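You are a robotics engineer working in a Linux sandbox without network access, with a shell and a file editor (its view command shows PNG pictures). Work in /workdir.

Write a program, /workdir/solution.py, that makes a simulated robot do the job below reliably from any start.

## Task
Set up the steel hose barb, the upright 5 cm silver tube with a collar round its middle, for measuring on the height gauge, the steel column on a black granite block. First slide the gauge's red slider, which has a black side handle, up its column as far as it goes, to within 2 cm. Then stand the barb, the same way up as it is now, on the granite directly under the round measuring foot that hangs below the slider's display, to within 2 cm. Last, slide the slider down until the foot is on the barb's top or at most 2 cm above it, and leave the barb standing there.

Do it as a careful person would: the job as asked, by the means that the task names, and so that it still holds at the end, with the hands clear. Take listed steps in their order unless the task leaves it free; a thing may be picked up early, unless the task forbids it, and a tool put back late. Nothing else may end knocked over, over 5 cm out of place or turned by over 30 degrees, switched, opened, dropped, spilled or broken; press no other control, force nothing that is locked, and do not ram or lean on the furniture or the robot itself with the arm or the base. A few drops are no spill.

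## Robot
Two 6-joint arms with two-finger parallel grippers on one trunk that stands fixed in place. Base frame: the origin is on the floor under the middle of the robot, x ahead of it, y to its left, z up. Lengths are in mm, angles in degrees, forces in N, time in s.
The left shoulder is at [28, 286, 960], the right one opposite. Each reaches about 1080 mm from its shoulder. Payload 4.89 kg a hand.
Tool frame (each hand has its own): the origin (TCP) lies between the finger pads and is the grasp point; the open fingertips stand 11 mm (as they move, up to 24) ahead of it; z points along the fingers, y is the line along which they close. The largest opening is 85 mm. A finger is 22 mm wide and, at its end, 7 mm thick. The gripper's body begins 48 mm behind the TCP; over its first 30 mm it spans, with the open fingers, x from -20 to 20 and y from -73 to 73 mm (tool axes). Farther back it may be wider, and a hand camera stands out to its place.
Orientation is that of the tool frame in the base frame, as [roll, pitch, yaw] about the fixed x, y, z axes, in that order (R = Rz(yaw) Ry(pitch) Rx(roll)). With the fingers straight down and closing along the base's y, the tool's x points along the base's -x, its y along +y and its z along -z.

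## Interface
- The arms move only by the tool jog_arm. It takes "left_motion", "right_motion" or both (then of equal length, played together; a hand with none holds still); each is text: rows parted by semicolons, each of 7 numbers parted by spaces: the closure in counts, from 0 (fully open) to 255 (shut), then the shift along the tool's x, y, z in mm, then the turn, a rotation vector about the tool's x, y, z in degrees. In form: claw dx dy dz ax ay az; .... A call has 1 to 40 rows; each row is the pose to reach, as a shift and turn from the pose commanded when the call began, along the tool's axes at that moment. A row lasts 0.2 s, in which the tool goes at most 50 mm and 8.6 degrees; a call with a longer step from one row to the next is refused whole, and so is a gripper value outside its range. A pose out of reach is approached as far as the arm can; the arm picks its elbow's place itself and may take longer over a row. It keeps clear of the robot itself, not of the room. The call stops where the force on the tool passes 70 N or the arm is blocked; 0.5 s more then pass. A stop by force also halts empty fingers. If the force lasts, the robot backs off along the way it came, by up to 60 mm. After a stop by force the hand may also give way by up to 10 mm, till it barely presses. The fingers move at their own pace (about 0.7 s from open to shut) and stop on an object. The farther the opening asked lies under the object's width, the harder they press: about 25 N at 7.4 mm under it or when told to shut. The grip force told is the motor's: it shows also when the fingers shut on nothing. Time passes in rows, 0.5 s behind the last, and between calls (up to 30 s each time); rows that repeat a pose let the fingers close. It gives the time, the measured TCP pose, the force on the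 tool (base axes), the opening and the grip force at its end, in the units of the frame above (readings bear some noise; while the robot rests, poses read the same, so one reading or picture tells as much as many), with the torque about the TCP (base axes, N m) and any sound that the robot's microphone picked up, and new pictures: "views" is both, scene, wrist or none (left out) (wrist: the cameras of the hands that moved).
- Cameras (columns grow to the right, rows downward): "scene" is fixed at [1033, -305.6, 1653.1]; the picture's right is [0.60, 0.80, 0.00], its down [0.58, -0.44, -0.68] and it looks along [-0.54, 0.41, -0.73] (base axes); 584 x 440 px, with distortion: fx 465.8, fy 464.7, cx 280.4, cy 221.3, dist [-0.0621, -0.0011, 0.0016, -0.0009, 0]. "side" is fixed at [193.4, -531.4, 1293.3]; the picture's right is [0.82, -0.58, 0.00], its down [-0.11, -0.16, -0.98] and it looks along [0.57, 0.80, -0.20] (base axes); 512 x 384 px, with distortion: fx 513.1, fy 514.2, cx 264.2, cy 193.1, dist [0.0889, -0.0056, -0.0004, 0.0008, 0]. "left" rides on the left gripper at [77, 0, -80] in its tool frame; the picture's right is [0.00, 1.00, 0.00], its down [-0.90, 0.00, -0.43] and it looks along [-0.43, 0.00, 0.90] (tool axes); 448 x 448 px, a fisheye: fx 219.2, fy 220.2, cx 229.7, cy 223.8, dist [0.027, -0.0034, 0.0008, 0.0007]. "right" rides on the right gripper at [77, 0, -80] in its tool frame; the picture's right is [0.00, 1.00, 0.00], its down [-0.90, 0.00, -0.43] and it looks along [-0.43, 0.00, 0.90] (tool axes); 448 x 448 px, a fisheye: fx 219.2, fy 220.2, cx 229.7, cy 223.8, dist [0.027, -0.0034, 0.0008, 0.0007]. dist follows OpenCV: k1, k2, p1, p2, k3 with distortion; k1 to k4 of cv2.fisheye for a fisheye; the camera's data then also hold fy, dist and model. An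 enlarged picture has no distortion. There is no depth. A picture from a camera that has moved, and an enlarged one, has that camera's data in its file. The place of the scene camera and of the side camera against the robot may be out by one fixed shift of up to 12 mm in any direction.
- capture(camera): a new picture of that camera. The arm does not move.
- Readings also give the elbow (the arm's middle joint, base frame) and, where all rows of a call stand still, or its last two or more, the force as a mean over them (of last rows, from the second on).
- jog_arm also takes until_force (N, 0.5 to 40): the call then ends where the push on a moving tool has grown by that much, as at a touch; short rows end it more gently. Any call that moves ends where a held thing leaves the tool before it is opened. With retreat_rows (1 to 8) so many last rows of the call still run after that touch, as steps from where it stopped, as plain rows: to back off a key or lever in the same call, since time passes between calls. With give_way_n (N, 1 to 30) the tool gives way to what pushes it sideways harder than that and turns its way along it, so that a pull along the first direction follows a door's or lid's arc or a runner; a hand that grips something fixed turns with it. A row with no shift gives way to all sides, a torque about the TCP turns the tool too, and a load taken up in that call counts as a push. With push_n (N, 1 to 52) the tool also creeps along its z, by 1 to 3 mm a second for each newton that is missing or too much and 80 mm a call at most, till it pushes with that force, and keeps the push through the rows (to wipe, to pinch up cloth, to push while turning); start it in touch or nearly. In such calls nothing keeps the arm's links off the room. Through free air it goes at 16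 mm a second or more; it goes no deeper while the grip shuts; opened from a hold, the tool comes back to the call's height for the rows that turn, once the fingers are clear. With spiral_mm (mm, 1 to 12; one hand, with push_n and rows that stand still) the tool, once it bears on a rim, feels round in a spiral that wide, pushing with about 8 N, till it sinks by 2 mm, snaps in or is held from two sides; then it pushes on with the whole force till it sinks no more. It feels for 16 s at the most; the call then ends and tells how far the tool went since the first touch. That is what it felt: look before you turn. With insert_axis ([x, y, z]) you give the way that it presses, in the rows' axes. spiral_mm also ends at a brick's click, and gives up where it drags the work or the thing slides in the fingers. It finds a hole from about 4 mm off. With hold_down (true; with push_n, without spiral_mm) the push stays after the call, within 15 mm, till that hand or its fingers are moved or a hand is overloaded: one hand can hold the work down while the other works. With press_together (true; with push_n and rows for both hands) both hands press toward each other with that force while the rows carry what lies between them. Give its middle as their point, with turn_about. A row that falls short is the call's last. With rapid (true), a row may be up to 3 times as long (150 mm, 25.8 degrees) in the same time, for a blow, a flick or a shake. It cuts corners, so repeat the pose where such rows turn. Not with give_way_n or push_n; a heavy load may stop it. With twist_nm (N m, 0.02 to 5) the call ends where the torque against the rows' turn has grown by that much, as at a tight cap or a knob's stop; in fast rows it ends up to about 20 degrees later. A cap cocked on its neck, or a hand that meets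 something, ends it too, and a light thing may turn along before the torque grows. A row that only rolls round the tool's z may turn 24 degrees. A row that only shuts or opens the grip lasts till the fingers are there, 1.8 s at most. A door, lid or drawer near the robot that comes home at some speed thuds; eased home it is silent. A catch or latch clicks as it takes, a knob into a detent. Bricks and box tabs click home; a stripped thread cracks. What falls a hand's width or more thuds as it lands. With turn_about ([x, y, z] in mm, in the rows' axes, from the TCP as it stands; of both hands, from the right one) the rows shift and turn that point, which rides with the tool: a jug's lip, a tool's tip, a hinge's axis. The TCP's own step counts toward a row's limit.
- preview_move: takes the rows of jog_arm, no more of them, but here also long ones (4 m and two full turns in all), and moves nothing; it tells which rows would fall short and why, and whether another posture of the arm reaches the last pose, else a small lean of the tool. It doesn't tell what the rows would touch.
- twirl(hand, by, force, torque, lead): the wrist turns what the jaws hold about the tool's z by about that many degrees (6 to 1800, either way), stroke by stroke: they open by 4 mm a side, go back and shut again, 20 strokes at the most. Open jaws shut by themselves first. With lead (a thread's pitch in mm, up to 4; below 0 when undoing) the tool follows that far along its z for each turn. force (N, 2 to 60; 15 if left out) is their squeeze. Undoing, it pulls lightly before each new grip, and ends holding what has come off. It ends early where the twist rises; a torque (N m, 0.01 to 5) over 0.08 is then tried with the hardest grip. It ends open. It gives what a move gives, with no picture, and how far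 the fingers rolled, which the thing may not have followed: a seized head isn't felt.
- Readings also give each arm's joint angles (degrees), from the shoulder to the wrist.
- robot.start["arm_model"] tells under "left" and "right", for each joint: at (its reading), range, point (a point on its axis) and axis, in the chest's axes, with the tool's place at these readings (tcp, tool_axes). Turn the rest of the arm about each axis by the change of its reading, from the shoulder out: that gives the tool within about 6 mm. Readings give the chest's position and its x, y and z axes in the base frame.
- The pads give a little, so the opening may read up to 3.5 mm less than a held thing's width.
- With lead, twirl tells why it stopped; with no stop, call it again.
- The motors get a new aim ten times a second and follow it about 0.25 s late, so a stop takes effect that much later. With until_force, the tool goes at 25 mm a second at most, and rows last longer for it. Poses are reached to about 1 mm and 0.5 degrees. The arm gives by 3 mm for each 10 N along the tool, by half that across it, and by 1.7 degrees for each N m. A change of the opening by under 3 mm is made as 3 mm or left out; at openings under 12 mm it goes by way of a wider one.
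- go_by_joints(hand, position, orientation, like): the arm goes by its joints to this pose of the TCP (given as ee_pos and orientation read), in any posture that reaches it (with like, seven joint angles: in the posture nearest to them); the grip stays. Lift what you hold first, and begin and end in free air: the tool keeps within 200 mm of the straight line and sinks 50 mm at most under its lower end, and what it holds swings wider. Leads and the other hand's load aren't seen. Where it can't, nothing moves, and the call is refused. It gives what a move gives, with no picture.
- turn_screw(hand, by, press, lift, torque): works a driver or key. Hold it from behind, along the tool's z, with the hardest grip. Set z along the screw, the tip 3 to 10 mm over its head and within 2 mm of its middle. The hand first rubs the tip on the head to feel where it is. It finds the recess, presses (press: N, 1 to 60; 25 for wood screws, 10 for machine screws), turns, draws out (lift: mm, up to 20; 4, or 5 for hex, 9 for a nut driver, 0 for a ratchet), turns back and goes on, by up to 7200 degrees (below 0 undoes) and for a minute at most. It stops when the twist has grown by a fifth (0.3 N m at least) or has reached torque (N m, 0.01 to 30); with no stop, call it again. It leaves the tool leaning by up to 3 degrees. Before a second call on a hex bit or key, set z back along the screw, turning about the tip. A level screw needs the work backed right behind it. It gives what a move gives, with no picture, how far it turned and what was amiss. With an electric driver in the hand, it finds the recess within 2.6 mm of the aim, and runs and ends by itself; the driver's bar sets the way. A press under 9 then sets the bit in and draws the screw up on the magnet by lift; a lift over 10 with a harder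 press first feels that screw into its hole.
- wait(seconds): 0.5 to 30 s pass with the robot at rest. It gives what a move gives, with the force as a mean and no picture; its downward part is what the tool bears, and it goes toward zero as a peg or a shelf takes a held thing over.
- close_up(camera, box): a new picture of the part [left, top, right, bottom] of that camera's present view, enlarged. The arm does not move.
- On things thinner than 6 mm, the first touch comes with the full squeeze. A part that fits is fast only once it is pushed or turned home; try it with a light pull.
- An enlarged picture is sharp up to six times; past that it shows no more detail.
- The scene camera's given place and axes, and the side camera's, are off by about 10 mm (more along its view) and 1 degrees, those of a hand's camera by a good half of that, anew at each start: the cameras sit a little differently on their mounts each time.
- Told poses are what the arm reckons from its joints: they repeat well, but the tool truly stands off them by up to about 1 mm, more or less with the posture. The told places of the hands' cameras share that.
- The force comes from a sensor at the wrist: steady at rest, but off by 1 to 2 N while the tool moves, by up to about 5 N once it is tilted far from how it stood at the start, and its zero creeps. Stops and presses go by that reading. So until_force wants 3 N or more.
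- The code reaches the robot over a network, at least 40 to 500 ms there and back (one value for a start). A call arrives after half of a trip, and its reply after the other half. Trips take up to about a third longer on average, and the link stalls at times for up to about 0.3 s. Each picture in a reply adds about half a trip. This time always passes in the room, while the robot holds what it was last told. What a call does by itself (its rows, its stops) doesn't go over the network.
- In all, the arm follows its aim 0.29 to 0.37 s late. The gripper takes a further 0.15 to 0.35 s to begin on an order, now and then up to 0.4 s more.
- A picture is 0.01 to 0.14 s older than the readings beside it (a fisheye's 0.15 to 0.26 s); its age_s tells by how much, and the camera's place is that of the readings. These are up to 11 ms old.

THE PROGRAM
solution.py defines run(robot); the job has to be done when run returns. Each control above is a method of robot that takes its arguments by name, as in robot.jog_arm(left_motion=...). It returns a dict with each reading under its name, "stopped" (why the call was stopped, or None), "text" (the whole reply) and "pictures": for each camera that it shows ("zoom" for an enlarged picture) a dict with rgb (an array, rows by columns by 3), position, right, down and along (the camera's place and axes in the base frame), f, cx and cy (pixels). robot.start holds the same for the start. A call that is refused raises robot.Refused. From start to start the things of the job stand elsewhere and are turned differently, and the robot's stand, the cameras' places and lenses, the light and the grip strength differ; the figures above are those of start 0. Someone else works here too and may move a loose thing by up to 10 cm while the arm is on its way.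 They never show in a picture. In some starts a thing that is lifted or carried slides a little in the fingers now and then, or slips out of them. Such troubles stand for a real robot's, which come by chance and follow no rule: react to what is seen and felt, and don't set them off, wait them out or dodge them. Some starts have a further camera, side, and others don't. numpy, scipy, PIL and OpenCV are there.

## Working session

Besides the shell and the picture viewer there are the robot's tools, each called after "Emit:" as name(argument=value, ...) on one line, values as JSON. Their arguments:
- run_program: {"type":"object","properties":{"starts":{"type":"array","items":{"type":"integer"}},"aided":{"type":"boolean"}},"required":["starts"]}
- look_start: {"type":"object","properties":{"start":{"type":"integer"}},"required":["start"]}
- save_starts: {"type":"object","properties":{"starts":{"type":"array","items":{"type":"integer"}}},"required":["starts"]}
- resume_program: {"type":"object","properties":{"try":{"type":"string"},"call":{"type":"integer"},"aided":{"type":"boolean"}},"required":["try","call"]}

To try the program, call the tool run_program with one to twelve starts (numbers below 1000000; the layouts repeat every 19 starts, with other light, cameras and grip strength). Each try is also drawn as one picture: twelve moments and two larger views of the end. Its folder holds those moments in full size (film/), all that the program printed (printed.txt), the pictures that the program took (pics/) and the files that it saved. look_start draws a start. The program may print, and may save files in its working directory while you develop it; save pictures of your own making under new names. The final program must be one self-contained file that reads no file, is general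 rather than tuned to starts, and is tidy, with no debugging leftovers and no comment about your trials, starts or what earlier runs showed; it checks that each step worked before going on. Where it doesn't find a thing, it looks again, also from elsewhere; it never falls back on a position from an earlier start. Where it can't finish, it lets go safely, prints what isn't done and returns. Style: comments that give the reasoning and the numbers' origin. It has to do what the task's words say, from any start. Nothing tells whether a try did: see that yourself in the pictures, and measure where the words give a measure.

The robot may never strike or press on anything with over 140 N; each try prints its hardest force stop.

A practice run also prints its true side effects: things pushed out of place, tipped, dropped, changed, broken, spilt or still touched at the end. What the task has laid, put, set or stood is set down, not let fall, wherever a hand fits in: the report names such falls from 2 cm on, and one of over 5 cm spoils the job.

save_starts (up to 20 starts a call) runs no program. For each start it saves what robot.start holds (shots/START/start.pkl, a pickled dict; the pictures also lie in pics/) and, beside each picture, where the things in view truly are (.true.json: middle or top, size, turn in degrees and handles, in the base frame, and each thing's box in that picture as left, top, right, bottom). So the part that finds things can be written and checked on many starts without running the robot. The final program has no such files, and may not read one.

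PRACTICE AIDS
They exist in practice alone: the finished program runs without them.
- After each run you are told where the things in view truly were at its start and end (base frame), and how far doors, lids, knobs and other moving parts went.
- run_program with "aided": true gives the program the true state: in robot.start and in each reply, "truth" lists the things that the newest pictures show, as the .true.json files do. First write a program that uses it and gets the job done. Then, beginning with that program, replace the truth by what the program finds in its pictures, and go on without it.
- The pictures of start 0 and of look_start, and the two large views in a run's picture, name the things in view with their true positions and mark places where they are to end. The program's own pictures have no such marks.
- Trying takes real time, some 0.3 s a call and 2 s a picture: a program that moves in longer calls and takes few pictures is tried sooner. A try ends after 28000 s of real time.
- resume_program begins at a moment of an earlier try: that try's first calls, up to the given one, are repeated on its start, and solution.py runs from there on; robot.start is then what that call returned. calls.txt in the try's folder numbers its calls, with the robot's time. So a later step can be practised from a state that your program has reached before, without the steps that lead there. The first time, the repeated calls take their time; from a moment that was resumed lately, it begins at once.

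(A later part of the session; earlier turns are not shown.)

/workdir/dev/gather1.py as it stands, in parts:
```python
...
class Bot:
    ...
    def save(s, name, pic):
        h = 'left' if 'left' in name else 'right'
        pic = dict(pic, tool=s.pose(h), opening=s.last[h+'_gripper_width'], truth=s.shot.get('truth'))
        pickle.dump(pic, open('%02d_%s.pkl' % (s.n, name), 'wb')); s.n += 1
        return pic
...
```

```bash
cd /workdir && sed -n 420,790p solution.py
```

```text
def refine(thing, views, reaches, slack, calibrate=False):
    """Fit a Gauge or Barb to the edges in the views, in rounds that look ever less far.

    `slack` is how far each number of its state may be off beforehand. With `calibrate`,
    the camera's mount is fitted along, which takes views with the hand turned differently.
    """
    mount = views[0].mount
    prior = np.r_[thing.state, np.zeros(6) if calibrate else mount]
    firmness = 1 / np.r_[slack, MOUNT_SLACK if calibrate else np.zeros(6)].clip(1e-5) ** 2
    x, kind = np.r_[thing.state, mount], type(thing)
    for reach in reaches:
        found, trust = [], []
        for view in views:
            marks, along = thing.outline(view)
            if len(marks) >= 8:
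                points = thing.place(marks)
                pixels, normals, weights = view.edges(points, along, reach)
                found.append((view, marks, pixels, normals / view.scale(points)[:, None]))
                # The points of one view share its errors: all of them together count like
                # 30 readings, each good to 0.2 mm and half a pixel.
                trust.append(weights * 30 / len(marks) / (.2 + .5 / view.scale(points)) ** 2)
        if not found:
            break

        def misfit(x):
            return np.concatenate([((v.project(kind(x[:-6]).place(m), x[-6:]) - p) * n).sum(1)
                                   for v, m, p, n in found])

        slopes = np.stack([misfit(x + d) - misfit(x - d) for d in np.eye(len(x)) * .01], 1) / .02
        for _ in range(4):  # least squares, in which edges that stay far off count ever less
            off = misfit(x)
            weighted = slopes.T * np.concatenate(trust) / (1 + (2.5 * off / reach) ** 2) ** 2
            x = x - np.linalg.solve(weighted @ slopes + np.diag(firmness),
                                    weighted @ off + firmness * (x - prior))
        thing = kind(x[:-6])
        if calibrate:
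            mount[:] = x[-6:]
    return thing


def agreement(thing, view, blur):
    """How well the thing's outline lies on the picture's edges, give or take `blur` mm."""
    marks, along = thing.outline(view)
    if len(marks) < 20:
        return 0.
    points = thing.place(marks)
    return view.match(points, along, blur * np.median(view.scale(points))).mean()


def spot_gauge(view):
    """The gauge's likeliest rough poses: a red carriage and beam over a dark block."""
    def reading(image, points, unseen):
        return np.where(view.shows(points), sample(image, view.project(points)), unseen)

    r, g, b = np.moveaxis(cv2.GaussianBlur(view.rgb, (0, 0), 1).astype(np.float32) + 5, 2, 0)
    # Wood has a red 1.4 times its green, the slider's paint over 2 times.
    reds = np.clip((r / np.maximum(g, b) - 1.65) / .3, 0, 1)
    # The bench fills the brightest part of the view; granite is under half as bright.
    darks = np.clip((.6 - r / np.percentile(r, 90)) / .2, 0, 1)

    # Over its travel the carriage's middle stands 118 to 258 mm above the bench.
    carriages = grid(SEARCH_X, SEARCH_Y, 12, BENCH_GUESS + np.arange(100, 290, 15))
    redness = np.mean([reading(reds, carriages + dz * UP, 0) for dz in (-15, 0, 15)], 0)
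    carriages = carriages[np.argsort(-redness)[:300]]

    # Relative to the column: points on the red beam, on the granite, and 15 mm around it.
    beam = np.array([(x, 0, 0) for x in (0, -30, -45, -60)], float)
    top = grid((-160, 21), (-64, 65), 32, [0])
    rim = np.array([(x, y, 0) for x in (-185, -120, -70, -20, 45) for y in (-90, -35, 35, 90)
                    if abs(y) > 75 or not -170 < x < 30], float)
    floor = carriages * [1, 1, 0] + (BENCH_GUESS + GRANITE_HEIGHT) * UP
    lift = np.clip(carriages[:, 2] - floor[:, 2] - HANDLE[2], 0, TRAVEL)
    states, scores = [], []
    for heading in range(-180, 180, 6):
        axes = turn('z', heading).T
        red = reading(reds, carriages[:, None] + beam @ axes, 0)
        dark = reading(darks, floor[:, None] + top @ axes, 0)
        # On the camera's side the block's flank covers the rim at the height of its top.
        around = np.minimum(*(reading(darks, floor[:, None] + rim @ axes - dz * UP, 1)
                              for dz in (0, GRANITE_HEIGHT)))
        scores.append(red.mean(1) + dark.mean(1) - around.mean(1))
        states.append(np.c_[floor - HANDLE[0] * level(heading), np.full(len(lift), heading), lift])
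    states, scores = np.vstack(states), np.concatenate(scores)
    return [Gauge(states[k]) for k in best_apart(states * [1, 1, 1, 1, .5], scores, 30, 4)]


def grid(xs, ys, step, heights):
    return np.stack(np.meshgrid(np.arange(*xs, step), np.arange(*ys, step), heights),
                    -1).reshape(-1, 3).astype(float)


def best_apart(keys, scores, gap, count):
    """The indices of up to `count` best scores whose keys lie at least `gap` apart."""
    chosen, keys, scores = [], np.array(keys), np.array(scores)
    while len(chosen) < count and np.isfinite(scores).any():
        chosen.append(scores.argmax())
        scores[np.linalg.norm(keys - keys[chosen[-1]], axis=1) < gap] = -np.inf
    return chosen


def scan_barb(view, collars, axes, blur):
    """The outline match of a barb at each of many poses, give or take `blur` mm."""
    frames, angles = Barb.frames(collars, axes, view.eye)
    blur = blur * np.median(view.scale(collars))

    def match(rows, own, along):
        return np.vstack([view.match(collars[part, None] + own @ frames[part],
                                     along @ frames[part], blur)
                          for part in np.array_split(rows, len(rows) // 5000 + 1)])

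    scores = np.zeros(len(collars))
    for angle in np.unique(angles):
        own, along = Barb.template(angle)
        rows = np.flatnonzero(angles == angle)
        # Every seventh point is enough to rule out most places.
        rows = rows[match(rows, own[::7], along[::7]).mean(1) > .2]
        if len(rows):
            # Edges that run on past the barb's ends belong to something longer, like a tray.
            running_on = match(rows, Barb.BEYOND, UP[None]).clip(0).mean(1)
            scores[rows] = match(rows, own, along).mean(1) - .4 * running_on
    return scores


def likely_barbs(views, gauge, centre, radius, step, lying):
    """The likeliest standing or lying barbs within `radius` of the centre, after their scores."""
    places = gauge.ground(grid(*(centre[:2, None] + [-radius, radius]), step, [0]))
    collars = places + (COLLAR_WIDTH / 2 if lying else COLLAR_HEIGHT) * UP
    shown = [view.shows(collars, 10) & ~gauge.hides(view.eye, collars) for view in views]
    # A turn of 6 degrees moves the barb's ends by 2.7 mm, so they are off by 1.3 at the most.
    headings = np.arange(0, 360, 6 * step)
    axes = np.array([turn('yz', (LYING_LEAN, h)) @ UP for h in headings] if lying else [UP])
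    scores = np.zeros((len(collars), len(axes)))
    for (view, rows), k in itertools.product(zip(views, shown), range(len(axes))):
        if rows.any():
            scores[rows, k] += scan_barb(view, collars[rows], np.tile(axes[k], (rows.sum(), 1)),
                                         step / 2)
    scores /= np.maximum(np.sum(shown, 0), 1)[:, None]
    places, turns = np.nonzero(scores > .25)  # bare wood stays well under that
    states = np.c_[collars[places], axes[turns]]
    # Close up, other fits of the same thing are worth trying; from afar, other things are.
    keys = states * [1, 1, 1, 15, 15, 15]
    return [(scores[places[k], turns[k]], Barb(states[k]))
            for k in best_apart(keys, scores[places, turns], radius / 6, 4)]


def best_barb(views, gauge, place, match):
    """The barb that close-ups show within 3 cm of the place with at least this match, or None."""
    # It rests on the ground, so its height is known; a lying one may turn by 6 degrees.
    fits = [refine(rough, views, (1.5, 1, .7), (3, 3, .7, .1 * lying, .1 * lying, 0))
            for lying in (False, True)
            for _, rough in likely_barbs(views, gauge, place, 30, 1., lying)]
    scores = [np.mean([agreement(fit, view, .25) for view in views]) for fit in fits]
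    return fits[np.argmax(scores)] if max(scores, default=0) > match else None


# ---------------------------------------------------------------- the arm

def steps_between(waypoints, shift, rotation):
    """The poses along straight legs, at most `shift` mm and `rotation` degrees apart."""
    poses = []
    for a, b in zip(waypoints, waypoints[1:]):
        count = int(max(np.linalg.norm(b[:3] - a[:3]) / shift,
                        np.linalg.norm(b[3:] - a[3:]) / rotation)) + 1
        poses += list(np.linspace(a, b, count + 1)[1:])
    return poses


def pose_with(own, point, heading, tilt):
    """The pose that brings the point `own` (tool axes) to `point`."""
    return np.r_[point - aim(heading, tilt) @ own, heading, tilt]


def backed_off(pose, distance):
    return pose_with(distance * UP, pose[:3], *pose[3:])


def raised(pose, height):
    return pose + np.r_[height * UP, 0, 0]


@functools.cache
def hand_points(opening):
    """Points that fill the hand and its camera (tool axes), closer than any part is thin."""
    solids = hand_solids(opening) + [box((35, 100), (-16, 16), (-112, -73))]
    points = grid((-55, 101), (-77, 78), 7, np.arange(-150, 27, 7))
    inside = np.min([s.distance(points) for s in solids], 0) <= 0
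    return np.vstack([points[inside]] + [s.corners for s in solids])


class Arm:
    """One arm: its moves, its camera, and a model of it to try moves on beforehand."""

    def __init__(self, robot, side):
        self.robot, self.side, self.reading = robot, side, robot.start
        self.claw = 0
        self.mount = np.zeros(6)
        self.first_picture = robot.start['pictures'][side]
        self.first_tcp, self.first_axes = self.tcp, self.axes
        model = robot.start['arm_model'][side]
        chest, chest_axes = (np.array(robot.start['chest ' + k]) for k in ('position', 'axes'))
        self.driven = [i for i, axis in enumerate(model['axis']) if any(axis)]
        self.rest = np.array(model['at'])[self.driven]
        self.limits = np.array(model['range'])[self.driven]
        self.joint_points = np.array(model['point'])[self.driven] @ chest_axes + chest
        self.joint_axes = np.array(model['axis'])[self.driven] @ chest_axes
        self.rest_tcp = np.array(model['tcp']) @ chest_axes + chest
        self.rest_axes = (np.array(model['tool_axes']) @ chest_axes).T

    tcp = property(lambda self: np.array(self.reading[self.side + '_ee_pos'], float))
    axes = property(lambda self: turn('xyz', self.reading[self.side + '_orientation']))
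    opening = property(lambda self: self.reading[self.side + '_gripper_width'])
    joints = property(lambda self: np.array(self.reading[self.side + '_joint angles'])[self.driven])

    @property
    def pose(self):
        heading = heading_of(self.axes[:, 1]) - 90
        # The last joint turns against the heading, so it tells which full turn this is.
        heading += 360 * round((self.joints[0] - self.joints[5] - heading) / 360)
        fingers = self.axes[:, 2]
        tilt = np.degrees(np.arctan2(fingers @ level(heading), -fingers[2]))
        return np.r_[self.tcp, heading, tilt]

    def jog(self, rows, **options):
        motion = ';'.join('%d %.2f %.2f %.2f %.3f %.3f %.3f' % (self.claw, *row) for row in rows)
        self.reading = self.robot.jog_arm(**{self.side + '_motion': motion}, **options)
        return self.reading['stopped']

    def follow(self, waypoints, speed=200., until_force=None):
        """Go through the waypoints at `speed` mm/s. Gives the reason if the move was stopped."""
        # A row lasts 0.2 s and may turn 8.6 degrees; 24 such rows stay under half a turn.
        poses = steps_between([self.pose, *waypoints], speed / 5, min(speed / 20, 7.))
        options = {'until_force': until_force} if until_force else {}
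        for first in range(0, len(poses), 24):
            rows = [np.r_[(p[:3] - self.tcp) @ self.axes,
                          Rotation.from_matrix(self.axes.T @ aim(*p[3:])).as_rotvec(degrees=True)]
                    for p in poses[first:first + 24]]
            # Two still rows at the end let the arm come to rest before a picture is taken.
            stopped = self.jog(rows + rows[-1:] * 2 * (first + 24 >= len(poses)), **options)
            if stopped:
                return stopped
        return None

    def move(self, waypoints, speed=200., until_force=None):
        """As follow(), for a move that has to arrive."""
        stopped = self.follow(waypoints, speed, until_force)
        # Poses are reached to about 1 mm, after a fast move to about 5.
        if stopped or np.linalg.norm(self.tcp - waypoints[-1][:3]) > 6:
            raise Trouble('a move fell short (%s)' % (stopped or 'out of reach'))

    def grip(self, opening):
        """Drive the fingers to this opening; 0 squeezes whatever is between them."""
        self.claw = round(SHUT * max(1 - opening / 85, 0))
        self.jog(np.zeros((3, 6)))

    def view(self, picture):
        return View(picture, self.mount, self.tcp, self.axes, self.opening)

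    def look(self):
        return self.view(self.robot.capture(camera=self.side)['pictures'][self.side])

    def zoom(self, point, radius):
        """A close-up of what lies within `radius` of the point."""
        # The camera rides on the hand, so the first picture's data tell where to cut.
        first = View(self.first_picture, self.mount, self.first_tcp, self.first_axes, 85)
        point = self.first_axes @ self.axes.T @ (point - self.tcp) + self.first_tcp
        size = np.array(first.rgb.shape[1::-1])
        # Enlarging by more than 6 times shows no more detail.
        half = np.clip(radius * first.scale(point), size[0] / 12, size[0] / 3)
        middle = np.clip(first.project(point), half, size - half)
        cut = np.r_[middle - half, middle + half].astype(int).tolist()
        return self.view(self.robot.close_up(camera=self.side, box=cut)['pictures']['zoom'])

    def chain(self, joints):
        """The joints' points and axes, and the tool's place and axes, at these joint angles."""
        rotation, shift, points, axes = np.eye(3), np.zeros(3), [], []
        for point, axis, angle in zip(self.joint_points, self.joint_axes, joints - self.rest):
            points.append(rotation @ point + shift)
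            axes.append(rotation @ axis)
            step = cv2.Rodrigues(axes[-1] * np.radians(angle))[0]
            rotation, shift = step @ rotation, step @ (shift - points[-1]) + points[-1]
        tcp, tool = rotation @ self.rest_tcp + shift, rotation @ self.rest_axes
        return np.array(points), np.array(axes), tcp, tool

    def solve(self, pose, joints):
        """The joint angles near the given ones that reach the pose, or None."""
        for _ in range(8):
            points, axes, tcp, tool = self.chain(joints)
            error = np.r_[pose[:3] - tcp, Rotation.from_matrix(aim(*pose[3:]) @ tool.T).as_rotvec()]
            if np.abs(error * [1, 1, 1, 200, 200, 200]).max() < .5:
                # Keep 6 degrees off the limits; the elbow's limit is the stretched arm.
                within = (joints > self.limits[:, 0] + 6) & (joints < self.limits[:, 1] - 6)
                return joints if within.all() else None
            slopes = np.c_[np.cross(axes, tcp - points), axes].T
            change = np.linalg.lstsq(slopes, error, rcond=None)[0]
            joints = joints + np.degrees(change).clip(-15, 15)
        return None

    def room(self, waypoints, gauge, opening):
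        """How near the arm would come to the gauge or the bench on the way through the
        waypoints; below 0 if it would run into them or cannot reach."""
        hand, joints, least = hand_points(5 * round(opening / 5)), self.joints, np.inf
        oversize = 1.5 * (hand[:, 2] > 10)  # of the fingertips, which need all the room there is
        for step, pose in enumerate(steps_between([self.pose, *waypoints], 15, 6)):
            joints = self.solve(pose, joints)
            if joints is None or least < 0:
                return -np.inf
            points, _, tcp, tool = self.chain(joints)
            # From the elbow to the flange the links are 45 mm in radius, and the joints'
            # caps stand 60 mm off this line. The last bend lies 100 mm behind the flange.
            bends = [*points[2:5], points[5] - 100 * tool[:, 2], points[5]]
            links = np.vstack([np.linspace(a, b, 8) for a, b in zip(bends, bends[1:])])
            body = hand @ aim(*pose[3:]).T + pose[:3]
            of_hand = np.minimum(gauge.distance(body), body[:, 2] - gauge.bench) + oversize
            # Over the bench the links keep another 25 mm, for the small things that lie there.
            of_links = np.minimum(gauge.distance(links), links[:, 2] - gauge.bench - 25) - 65
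            # The hand may start in a tight place: it gets three steps to gain its distance.
            least = min(least, min(of_hand.min(), of_links.min()) + 2 * max(3 - step, 0))
        return least


# ---------------------------------------------------------------- the job

def low_on_pad(tilt, width):
    """Where between the pads (tool axes) a lying barb's middle goes: 7 mm over their lowest
    corner, which then stays 2 mm off the ground, and 5 mm in from their side."""
    x, slope = 6 * np.sign(tilt), np.radians(abs(tilt))
    return x, 0, fingertip(width) - (7 - (11 - abs(x)) * np.sin(slope)) / np.cos(slope)


class Job:
    """The steps of the job, and what is known of the gauge and the barb."""

    def __init__(self, robot):
        self.arm, self.other_arm = Arm(robot, 'right'), Arm(robot, 'left')
        self.gauge = None
        self.last_place = None  # where the barb was last seen or let go
        self.undone = None

    # Moving about

    def at_gauge(self, x, y, z, heading, tilt):
        return np.r_[self.gauge.to_base((x, y, z)), self.gauge.heading + heading, tilt]

    def route(self, pose):
        """Clear waypoints to the pose: straight, in an arch, or round the gauge's front."""
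        # At the corner the hand, 73 mm to each side, turns freely 145 mm from the granite.
        here, corner = self.arm.pose, self.at_gauge(-110, -220, 200, 20, 35)
        # Close beside the gauge the hand has no room to turn, so it may have to step away.
        away = here + np.r_[100 * level(heading_of(here[:3] - self.gauge.origin)), 0, 0]
        ways = ([pose], [corner, pose], [raised(here, 80), raised(pose, 80), pose],
                [raised(here, 80), corner, raised(pose, 80), pose], [away, corner, pose])
        # Take the first way with 15 mm to spare, else the roomiest that has 5: the arm
        # strays by about that much at full speed.
        best, most = None, 4
        for way in ways:
            room = np.floor(self.arm.room(way, self.gauge, self.arm.opening))
            if room > most:
                best, most = way, room
            if most >= 15:
                break
        return best

    def travel(self, *poses):
        """Go to the first of the poses that has a clear route; tells whether there was one."""
        for pose in poses:
            if np.abs(pose - self.arm.pose).max() < 3:
                return True
            way = self.route(pose)
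            if way:
                self.arm.move(way)
```

```bash
cd /workdir && sed -n 790,1114p solution.py
```

```text
                self.arm.move(way)
                return True
        return False

    def let_go(self, play, distance):
        """Open the hand, and draw it back from between what is around the fingers."""
        if self.arm.claw == SHUT:
            self.arm.grip(max(self.arm.opening, COLLAR_WIDTH) + play)
        way = [backed_off(self.arm.pose, distance)]
        if self.arm.room(way, self.gauge, self.arm.opening) >= 0:
            self.arm.follow(way, 80)

    # The gauge

    def find_gauge(self):
        """Find the gauge, and calibrate the camera on it."""
        slack = (30, 30, 30, 10, 30)  # a rough pose may be off by two steps of the search
        for lookout in LOOKOUTS:
            self.arm.move([np.r_[self.arm.pose[:2], lookout[2], self.arm.pose[3:]], lookout])
            self.arm.mount[:] = 0
            views = [self.arm.look()]
            fits = [refine(rough, views, (30, 20, 12, 6, 4), slack)
                    for rough in spot_gauge(views[0])]
            self.gauge = max(fits, key=lambda fit: agreement(fit, views[0], 1.5))
            if agreement(self.gauge, views[0], 1.5) < GAUGE_MATCH:
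                continue
            # The camera's error turns with the hand and the gauge's does not: views with the
            # hand level, upright and sideways tell the two apart.
            for pose in AROUND_GAUGE:
                if self.travel(self.at_gauge(*pose), raised(self.at_gauge(*pose), 100)):
                    views.append(self.arm.zoom(self.gauge.to_base((30, 0, 40)), 140))
            self.gauge = refine(self.gauge, views, (25, 18, 12, 8, 5, 3, 2), slack, calibrate=True)
            if len(views) > 2 and min(agreement(self.gauge, v, .7) for v in views) > GAUGE_MATCH:
                return
        self.gauge = None
        raise Trouble('the height gauge was not found')

    def check_gauge(self):
        """Measure the slider anew from where the hand is, and the gauge, which stands loose."""
        view = self.arm.zoom(self.gauge.to_base((45, 0, self.gauge.lift / 2 + 45)), 140)
        self.gauge = refine(self.gauge, [view], (10, 6, 4, 2), (2, 2, .5, 1, 10))
        if agreement(self.gauge, view, .7) < GAUGE_MATCH:
            self.gauge = None
            raise Trouble('the gauge or its slider is not where it should be')

    def handle_pose(self):
        """From the handle's free end, tilted halfway: the palm then clears the column, and
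        the camera the granite."""
        return self.at_gauge(*(HANDLE + self.gauge.lift * UP), 90, 45)

    def slide(self, lift):
        """Move the slider by its handle to this lift, and measure where it stays."""
        if not self.travel(backed_off(self.handle_pose(), 110)):
            raise Trouble("there is no way to the slider's handle")
        self.arm.grip(HANDLE_WIDTH + PLAY)
        self.check_gauge()
        hold = self.handle_pose()
        self.arm.move([backed_off(hold, 50)])
        try:
            self.arm.move([hold], until_force=8)
            self.arm.grip(0)
            if abs(self.arm.opening - HANDLE_WIDTH) > 3:
                raise Trouble('the fingers missed the handle')
            # The slider's friction is under 10 N, so 15 N mean that something is in its way.
            self.arm.follow([raised(hold, min(lift, TRAVEL - 4) - self.gauge.lift)], until_force=15)
            if lift >= TRAVEL:  # creep on until the stop is felt
                self.arm.follow([raised(self.arm.pose, 15)], 6, until_force=6)
            self.gauge.state[4] += self.arm.tcp[2] - hold[2]
        finally:
            self.let_go(PLAY, 110)
        self.check_gauge()

    def slide_until(self, low, lift, high):
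        """Slide towards the lift until the slider is seen to be between `low` and `high`."""
        for _ in range(3):
            if low <= self.gauge.lift <= high:
                return
            self.slide(lift)
        if not low <= self.gauge.lift <= high:
            raise Trouble('the slider stays at %.0f mm instead of %.0f' % (self.gauge.lift, lift))

    # Finding the barb

    def views_of(self, place, radius):
        """Close-ups of the place from two sides: from one alone, a barb that lies pointing
        away looks much like a standing one."""
        views = []
        for heading in (0, 45, -45, 90):
            # From either, the camera looks at the place from about 20 cm away.
            poses = [np.r_[place - back * level(heading) + up * UP, heading, tilt]
                     for back, up, tilt in ((40, 150, 30), (110, 110, 40))]
            poses = [pose for pose in poses if not self.gauge.hides(
                pose[:3] + aim(*pose[3:]) @ CAMERA, place[None])[0]]
            if len(views) < 2 and self.travel(*poses):
                views.append(self.arm.zoom(place, radius))
        return views

    def inspect(self, place):
        """The barb, if it is within 3 cm of the place; with its length that makes 55 mm."""
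        views = self.views_of(place, 55)
        return best_barb(views, self.gauge, place, BARB_MATCH) if views else None

    def sightings(self, areas, radius):
        """Places where something looks like the barb from here, also when enlarged.

        Each area is a centre and the views of what lies within `radius` of it.
        """
        lookout, seen_before = self.arm.pose, self.last_place is not None
        # The barb stands until it has been handled, and it never gets far from where it was.
        for lying in (False, True) if seen_before else (False,):
            # Seen aslant, a close-up reaches farther than its radius.
            found = [(score, barb.collar) for centre, views in areas for score, barb in
                     likely_barbs(views, self.gauge, centre, 1.4 * radius, radius / 100, lying)
                     if not seen_before or np.linalg.norm(barb.collar - self.last_place) < ROAM]
            places = [place for _, place in found]
            for k in best_apart(places, [score for score, _ in found], 25, 4):
                self.travel(lookout)
                barb = best_barb([self.arm.zoom(places[k], 55)], self.gauge, places[k], BARB_HINT)
                if barb:
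                    yield barb.collar

    def places_to_try(self):
        """Where the barb may be: where it was, near there, or anywhere the lookouts show."""
        if self.last_place is not None:
            yield self.last_place
            views = self.views_of(self.last_place, 140)
            yield from self.sightings([(self.last_place, views)] if views else [], 140)
        for lookout in LOOKOUTS:
            if self.travel(lookout):
                # Six overlapping close-ups cover the bench ahead of the hand.
                centres = [self.gauge.ground(lookout[:3] + turn('z', lookout[3]) @ (ahead, left, 0))
                           for ahead in (110, 320) for left in (-260, -30, 200)]
                yield from self.sightings([(c, [self.arm.zoom(c, 165)]) for c in centres], 165)

    def find_barb(self):
        barb = next(filter(None, map(self.inspect, self.places_to_try())), None)
        if barb is None:
            raise Trouble('the barb was not found')
        self.last_place = barb.collar
        return barb

    def is_still_there(self, barb):
        """A quick look from where the hand is and, if that leaves a doubt, a thorough one."""
        # Shifted by 2 mm sideways or 8 mm in depth, its outline scores 0.3 or less.
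        if agreement(barb, self.arm.zoom(barb.collar, 45), .4) > .35:
            return True
        again = self.inspect(barb.collar)
        return bool(again) and np.linalg.norm(again.foot - barb.foot) < 3

    def is_under_foot(self, barb):
        return barb.lean < 10 and np.linalg.norm(barb.foot - self.gauge.origin) < PLACE_TOLERANCE

    def sees_barb_under_foot(self, pose):
        """Look from this pose (gauge frame), far enough off to see in under the lowered foot."""
        goal = self.gauge.origin + COLLAR_HEIGHT * UP
        if not self.travel(self.at_gauge(*pose)):
            return False
        barb = best_barb([self.arm.zoom(goal, 55)], self.gauge, goal, BARB_HINT)
        return bool(barb) and self.is_under_foot(barb)

    # Moving the barb

    def bare_spot(self):
        """The plainest of some places on the bench beside the gauge, to turn the barb on.

        They lie 125 mm or more from the granite, and the hand needs 70 mm around them.
        """
        spots = self.gauge.ground(self.gauge.to_base(grid((LANE, 101), (-360, -199), 40, [0])))
        self.travel(self.at_gauge(20, -280, 200, 0, 20))
        view = self.arm.zoom(spots.mean(0), 165)
        around = spots[:, None] + grid((-70, 71), (-70, 71), 2, [0])
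        edges = np.linalg.norm(sample(view.grain(1), view.project(around)), axis=2)
        return spots[np.where(edges > 0, edges, 1).mean(1).argmin()]

    def transfers(self, barb):
        """Ways to move the barb, best first: poses to take it and to put it down, and its width."""
        goal, facing = self.gauge.origin + COLLAR_HEIGHT * UP, self.gauge.heading
        if barb.lean < 45:
            # Held by the collar, the barb hangs near its middle and has the whole pad to
            # slide on. At a tilt of 40 the palm clears the foot and the camera the bench.
            for in_hand, heading in itertools.product(
                    ((-1, 0, 9), (-6, 0, 18)), (0, 20, -20, 45, -45, 70, 90, -90)):
                yield (pose_with(in_hand, barb.collar, heading, 40),
                       pose_with(in_hand, goal, facing, 40), COLLAR_WIDTH)
            return
        # Taken from the side of its top, it stands once the hand has tilted by its lean.
        towards_top = heading_of(barb.axis)
        for tilt, swing in itertools.product((-50, -42, -35), (0, 360)):
            in_hand = low_on_pad(tilt, COLLAR_WIDTH)
            yield (pose_with(in_hand, barb.collar, towards_top + swing, tilt),
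                   pose_with(in_hand, goal, facing, tilt + LYING_LEAN), COLLAR_WIDTH)
        # Without room for that, lay it out in the open first, best with its top away from
        # the gauge. Where it lies against the granite, the fingers only get at its two ends.
        # Closing up to 25 degrees askew, they turn it straight, and at a tilt of 60 they
        # reach under the slider; but over the bench the camera needs a tilt of 40 or less.
        spot = self.bare_spot() + COLLAR_WIDTH / 2 * UP
        across, ends = ((0, -55), (180, 90), (-180, 90)), ((90, 0), (-90, -135))
        for width, swings, skew in ((COLLAR_WIDTH, across, 0), (BARB_HEIGHT, ends, 0),
                                    (COLLAR_WIDTH, across, 25), (COLLAR_WIDTH, across, -25)):
            for tilt, (swing, best) in itertools.product((0, 20, -20, 40, -40, 60), swings):
                in_hand = low_on_pad(tilt, width)
                for heading in (best, 45):
                    yield (pose_with(in_hand, barb.collar, towards_top + swing + skew, tilt),
                           pose_with(in_hand, spot, facing + heading, min(tilt, 40)), width)

    def carries(self, take, put):
        """Ways from one pose to just over the other, high enough to pass over the granite.

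        Each is in two legs, so that the hold can be checked before the barb comes in.
        """
        def spot(x, y, like):
            return np.r_[self.gauge.to_base((x, y, 0))[:2], height, like[3:]]

        below = self.gauge.origin[2] - self.gauge.ground(put[:3])[2]
        height = put[2] + below + CARRY_GAP
        arrival = [raised(put, below + CARRY_GAP), raised(put, CARRY_GAP)]
        x, y, _ = self.gauge.to_own(take[:3])
        # The bench may end just in front of the gauge. So climb inland, where the barb stays
        # on the bench if it falls, and come in from the granite's side.
        inland = max(x, LANE) if abs(y) > 120 else x
        climb = [raised(take, 6), spot(inland, y, take)]
        if abs(y) > 120 and below < 1:
            entry = [spot(0, -80, put), *arrival]
            yield [*climb, spot(inland, y, put), spot(LANE, -170, put)], entry
            yield [*climb, spot(LANE, -170, put)], entry
        yield climb, arrival
        for aside in (LANE, -40):
            yield [*climb, spot(aside, -200, take), spot(aside, -200, put)], arrival

    def plan(self, barb):
        """The first transfer that is clear, with its carry and the opening to come in with."""
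        def clear(waypoints, opening):
            return self.arm.room(waypoints, self.gauge, opening) >= 0

        for take, put, width in self.transfers(barb):
            way = self.route(backed_off(take, STANDOFF))
            for opening in (width + PLAY, width + PLAY / 2):
                if way and clear([*way, take], opening):
                    for legs in self.carries(take, put):
                        if clear([*way, take, *legs[0], *legs[1], put,
                                  backed_off(put, STANDOFF)], width):
                            return take, put, width, legs, opening
        raise Trouble('there is no way to take the barb where it is')

    def move_barb(self, barb):
        """Make one move with the barb; only a new look can tell where it then is."""
        take, put, width, legs, opening = self.plan(barb)
        standoff = backed_off(take, STANDOFF)
        self.travel(standoff)
        if not self.is_still_there(barb):
            print('The barb is no longer where it was.')
            return
        if not self.travel(standoff):
            raise Trouble('there is no way back to the barb')
        self.arm.grip(opening)
        try:
            self.arm.move([take], until_force=5)
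            self.carry(legs, width, put[2] - self.gauge.ground(put[:3])[2])
        finally:
            self.let_go(opening - width, STANDOFF)

    def carry(self, legs, width, height):
        """Grip the barb, take it along the legs while the hold is good, and lower it till it
        touches, which is due with the TCP `height` over the ground."""
        self.arm.grip(0)
        stopped = None
        for leg in legs:
            # The opening changes if the barb slides off its collar onto a thinner part.
            if not stopped and abs(self.arm.opening - width) < 3:
                stopped = self.arm.follow(leg, 150)
        ground = self.gauge.ground(self.arm.tcp)
        self.last_place = ground + COLLAR_HEIGHT * UP
        # Aim below the bench, so that only a touch ends the way down. The sensor is off by up
        # to 2 N in motion, and an early stop may still be its noise: then go on once more.
        deepest = np.r_[ground[:2], self.gauge.bench + height - 8, self.arm.pose[3:]]
        for _ in range(2):
            # The barb's thinnest part is 7.4 mm under the collar's width; the pads give 3.5.
            if self.arm.opening < width - 12:
                print('The barb has got away from the fingers.')
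                return
            if self.arm.tcp[2] > ground[2] + height + 4:
                self.arm.follow([deepest], 10, until_force=3.5)
        if stopped:
            raise Trouble('the carry was stopped (%s)' % stopped)

    def stand_barb(self):
        """Move the barb until it is seen standing under the foot."""
        for _ in range(MOVES):
            barb = self.find_barb()
            if self.is_under_foot(barb):
                return
            self.move_barb(barb)
        raise Trouble('the barb does not stay standing under the foot')

    # The whole

    def work(self):
        """Do the job. Each step first looks how things are, so this also takes it up again."""
        self.undone = 'raising the slider, standing the barb and lowering the slider'
        self.other_arm.follow([np.r_[PARKING, self.other_arm.pose[3:]]])
        if self.gauge is None:
            self.find_gauge()
        self.slide_until(TRAVEL - 6, TRAVEL, np.inf)

        self.undone = 'standing the barb and lowering the slider'
        self.stand_barb()

        self.undone = 'lowering the slider onto the standing barb'
        self.slide_until(BARB_HEIGHT + 3, BARB_HEIGHT + FOOT_GAP, BARB_HEIGHT + 14)
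        if not any(map(self.sees_barb_under_foot, AROUND_GAUGE)):
            raise Trouble('the barb is no longer under the foot')


def run(robot):
    job = Job(robot)
    for _ in range(ATTEMPTS):
        try:
            job.work()
        except (Trouble, robot.Refused) as trouble:
            print('Trouble: %s.' % trouble)
        else:
            print('Done: the barb stands under the foot, %.0f mm below it.'
                  % (job.gauge.lift - BARB_HEIGHT))
            return
    print('Not done: %s.' % job.undone)
```

```bash
cd /workdir && python3 - <<'E'
from PIL import Image
import glob,os
runs=sorted(glob.glob('runs/015_start*')+glob.glob('runs/016_start*'))
ims=[]
for r in runs:
    f=sorted(glob.glob(r+'/pics/*_zoom.png'))[-1]
    ims.append(Image.open(f).convert('RGB').resize((300,300)))
o=Image.new('RGB',(1500,1200))
from PIL import ImageDraw
d=ImageDraw.Draw(o)
for k,(i,r) in enumerate(zip(ims,runs)):
    o.paste(i.rotate(180),(300*(k%5),300*(k//5))); d.text((300*(k%5)+4,300*(k//5)+4),r[-3:],fill='yellow')
o.save('dev/ends.png')
E
```

```text
(no output)
```

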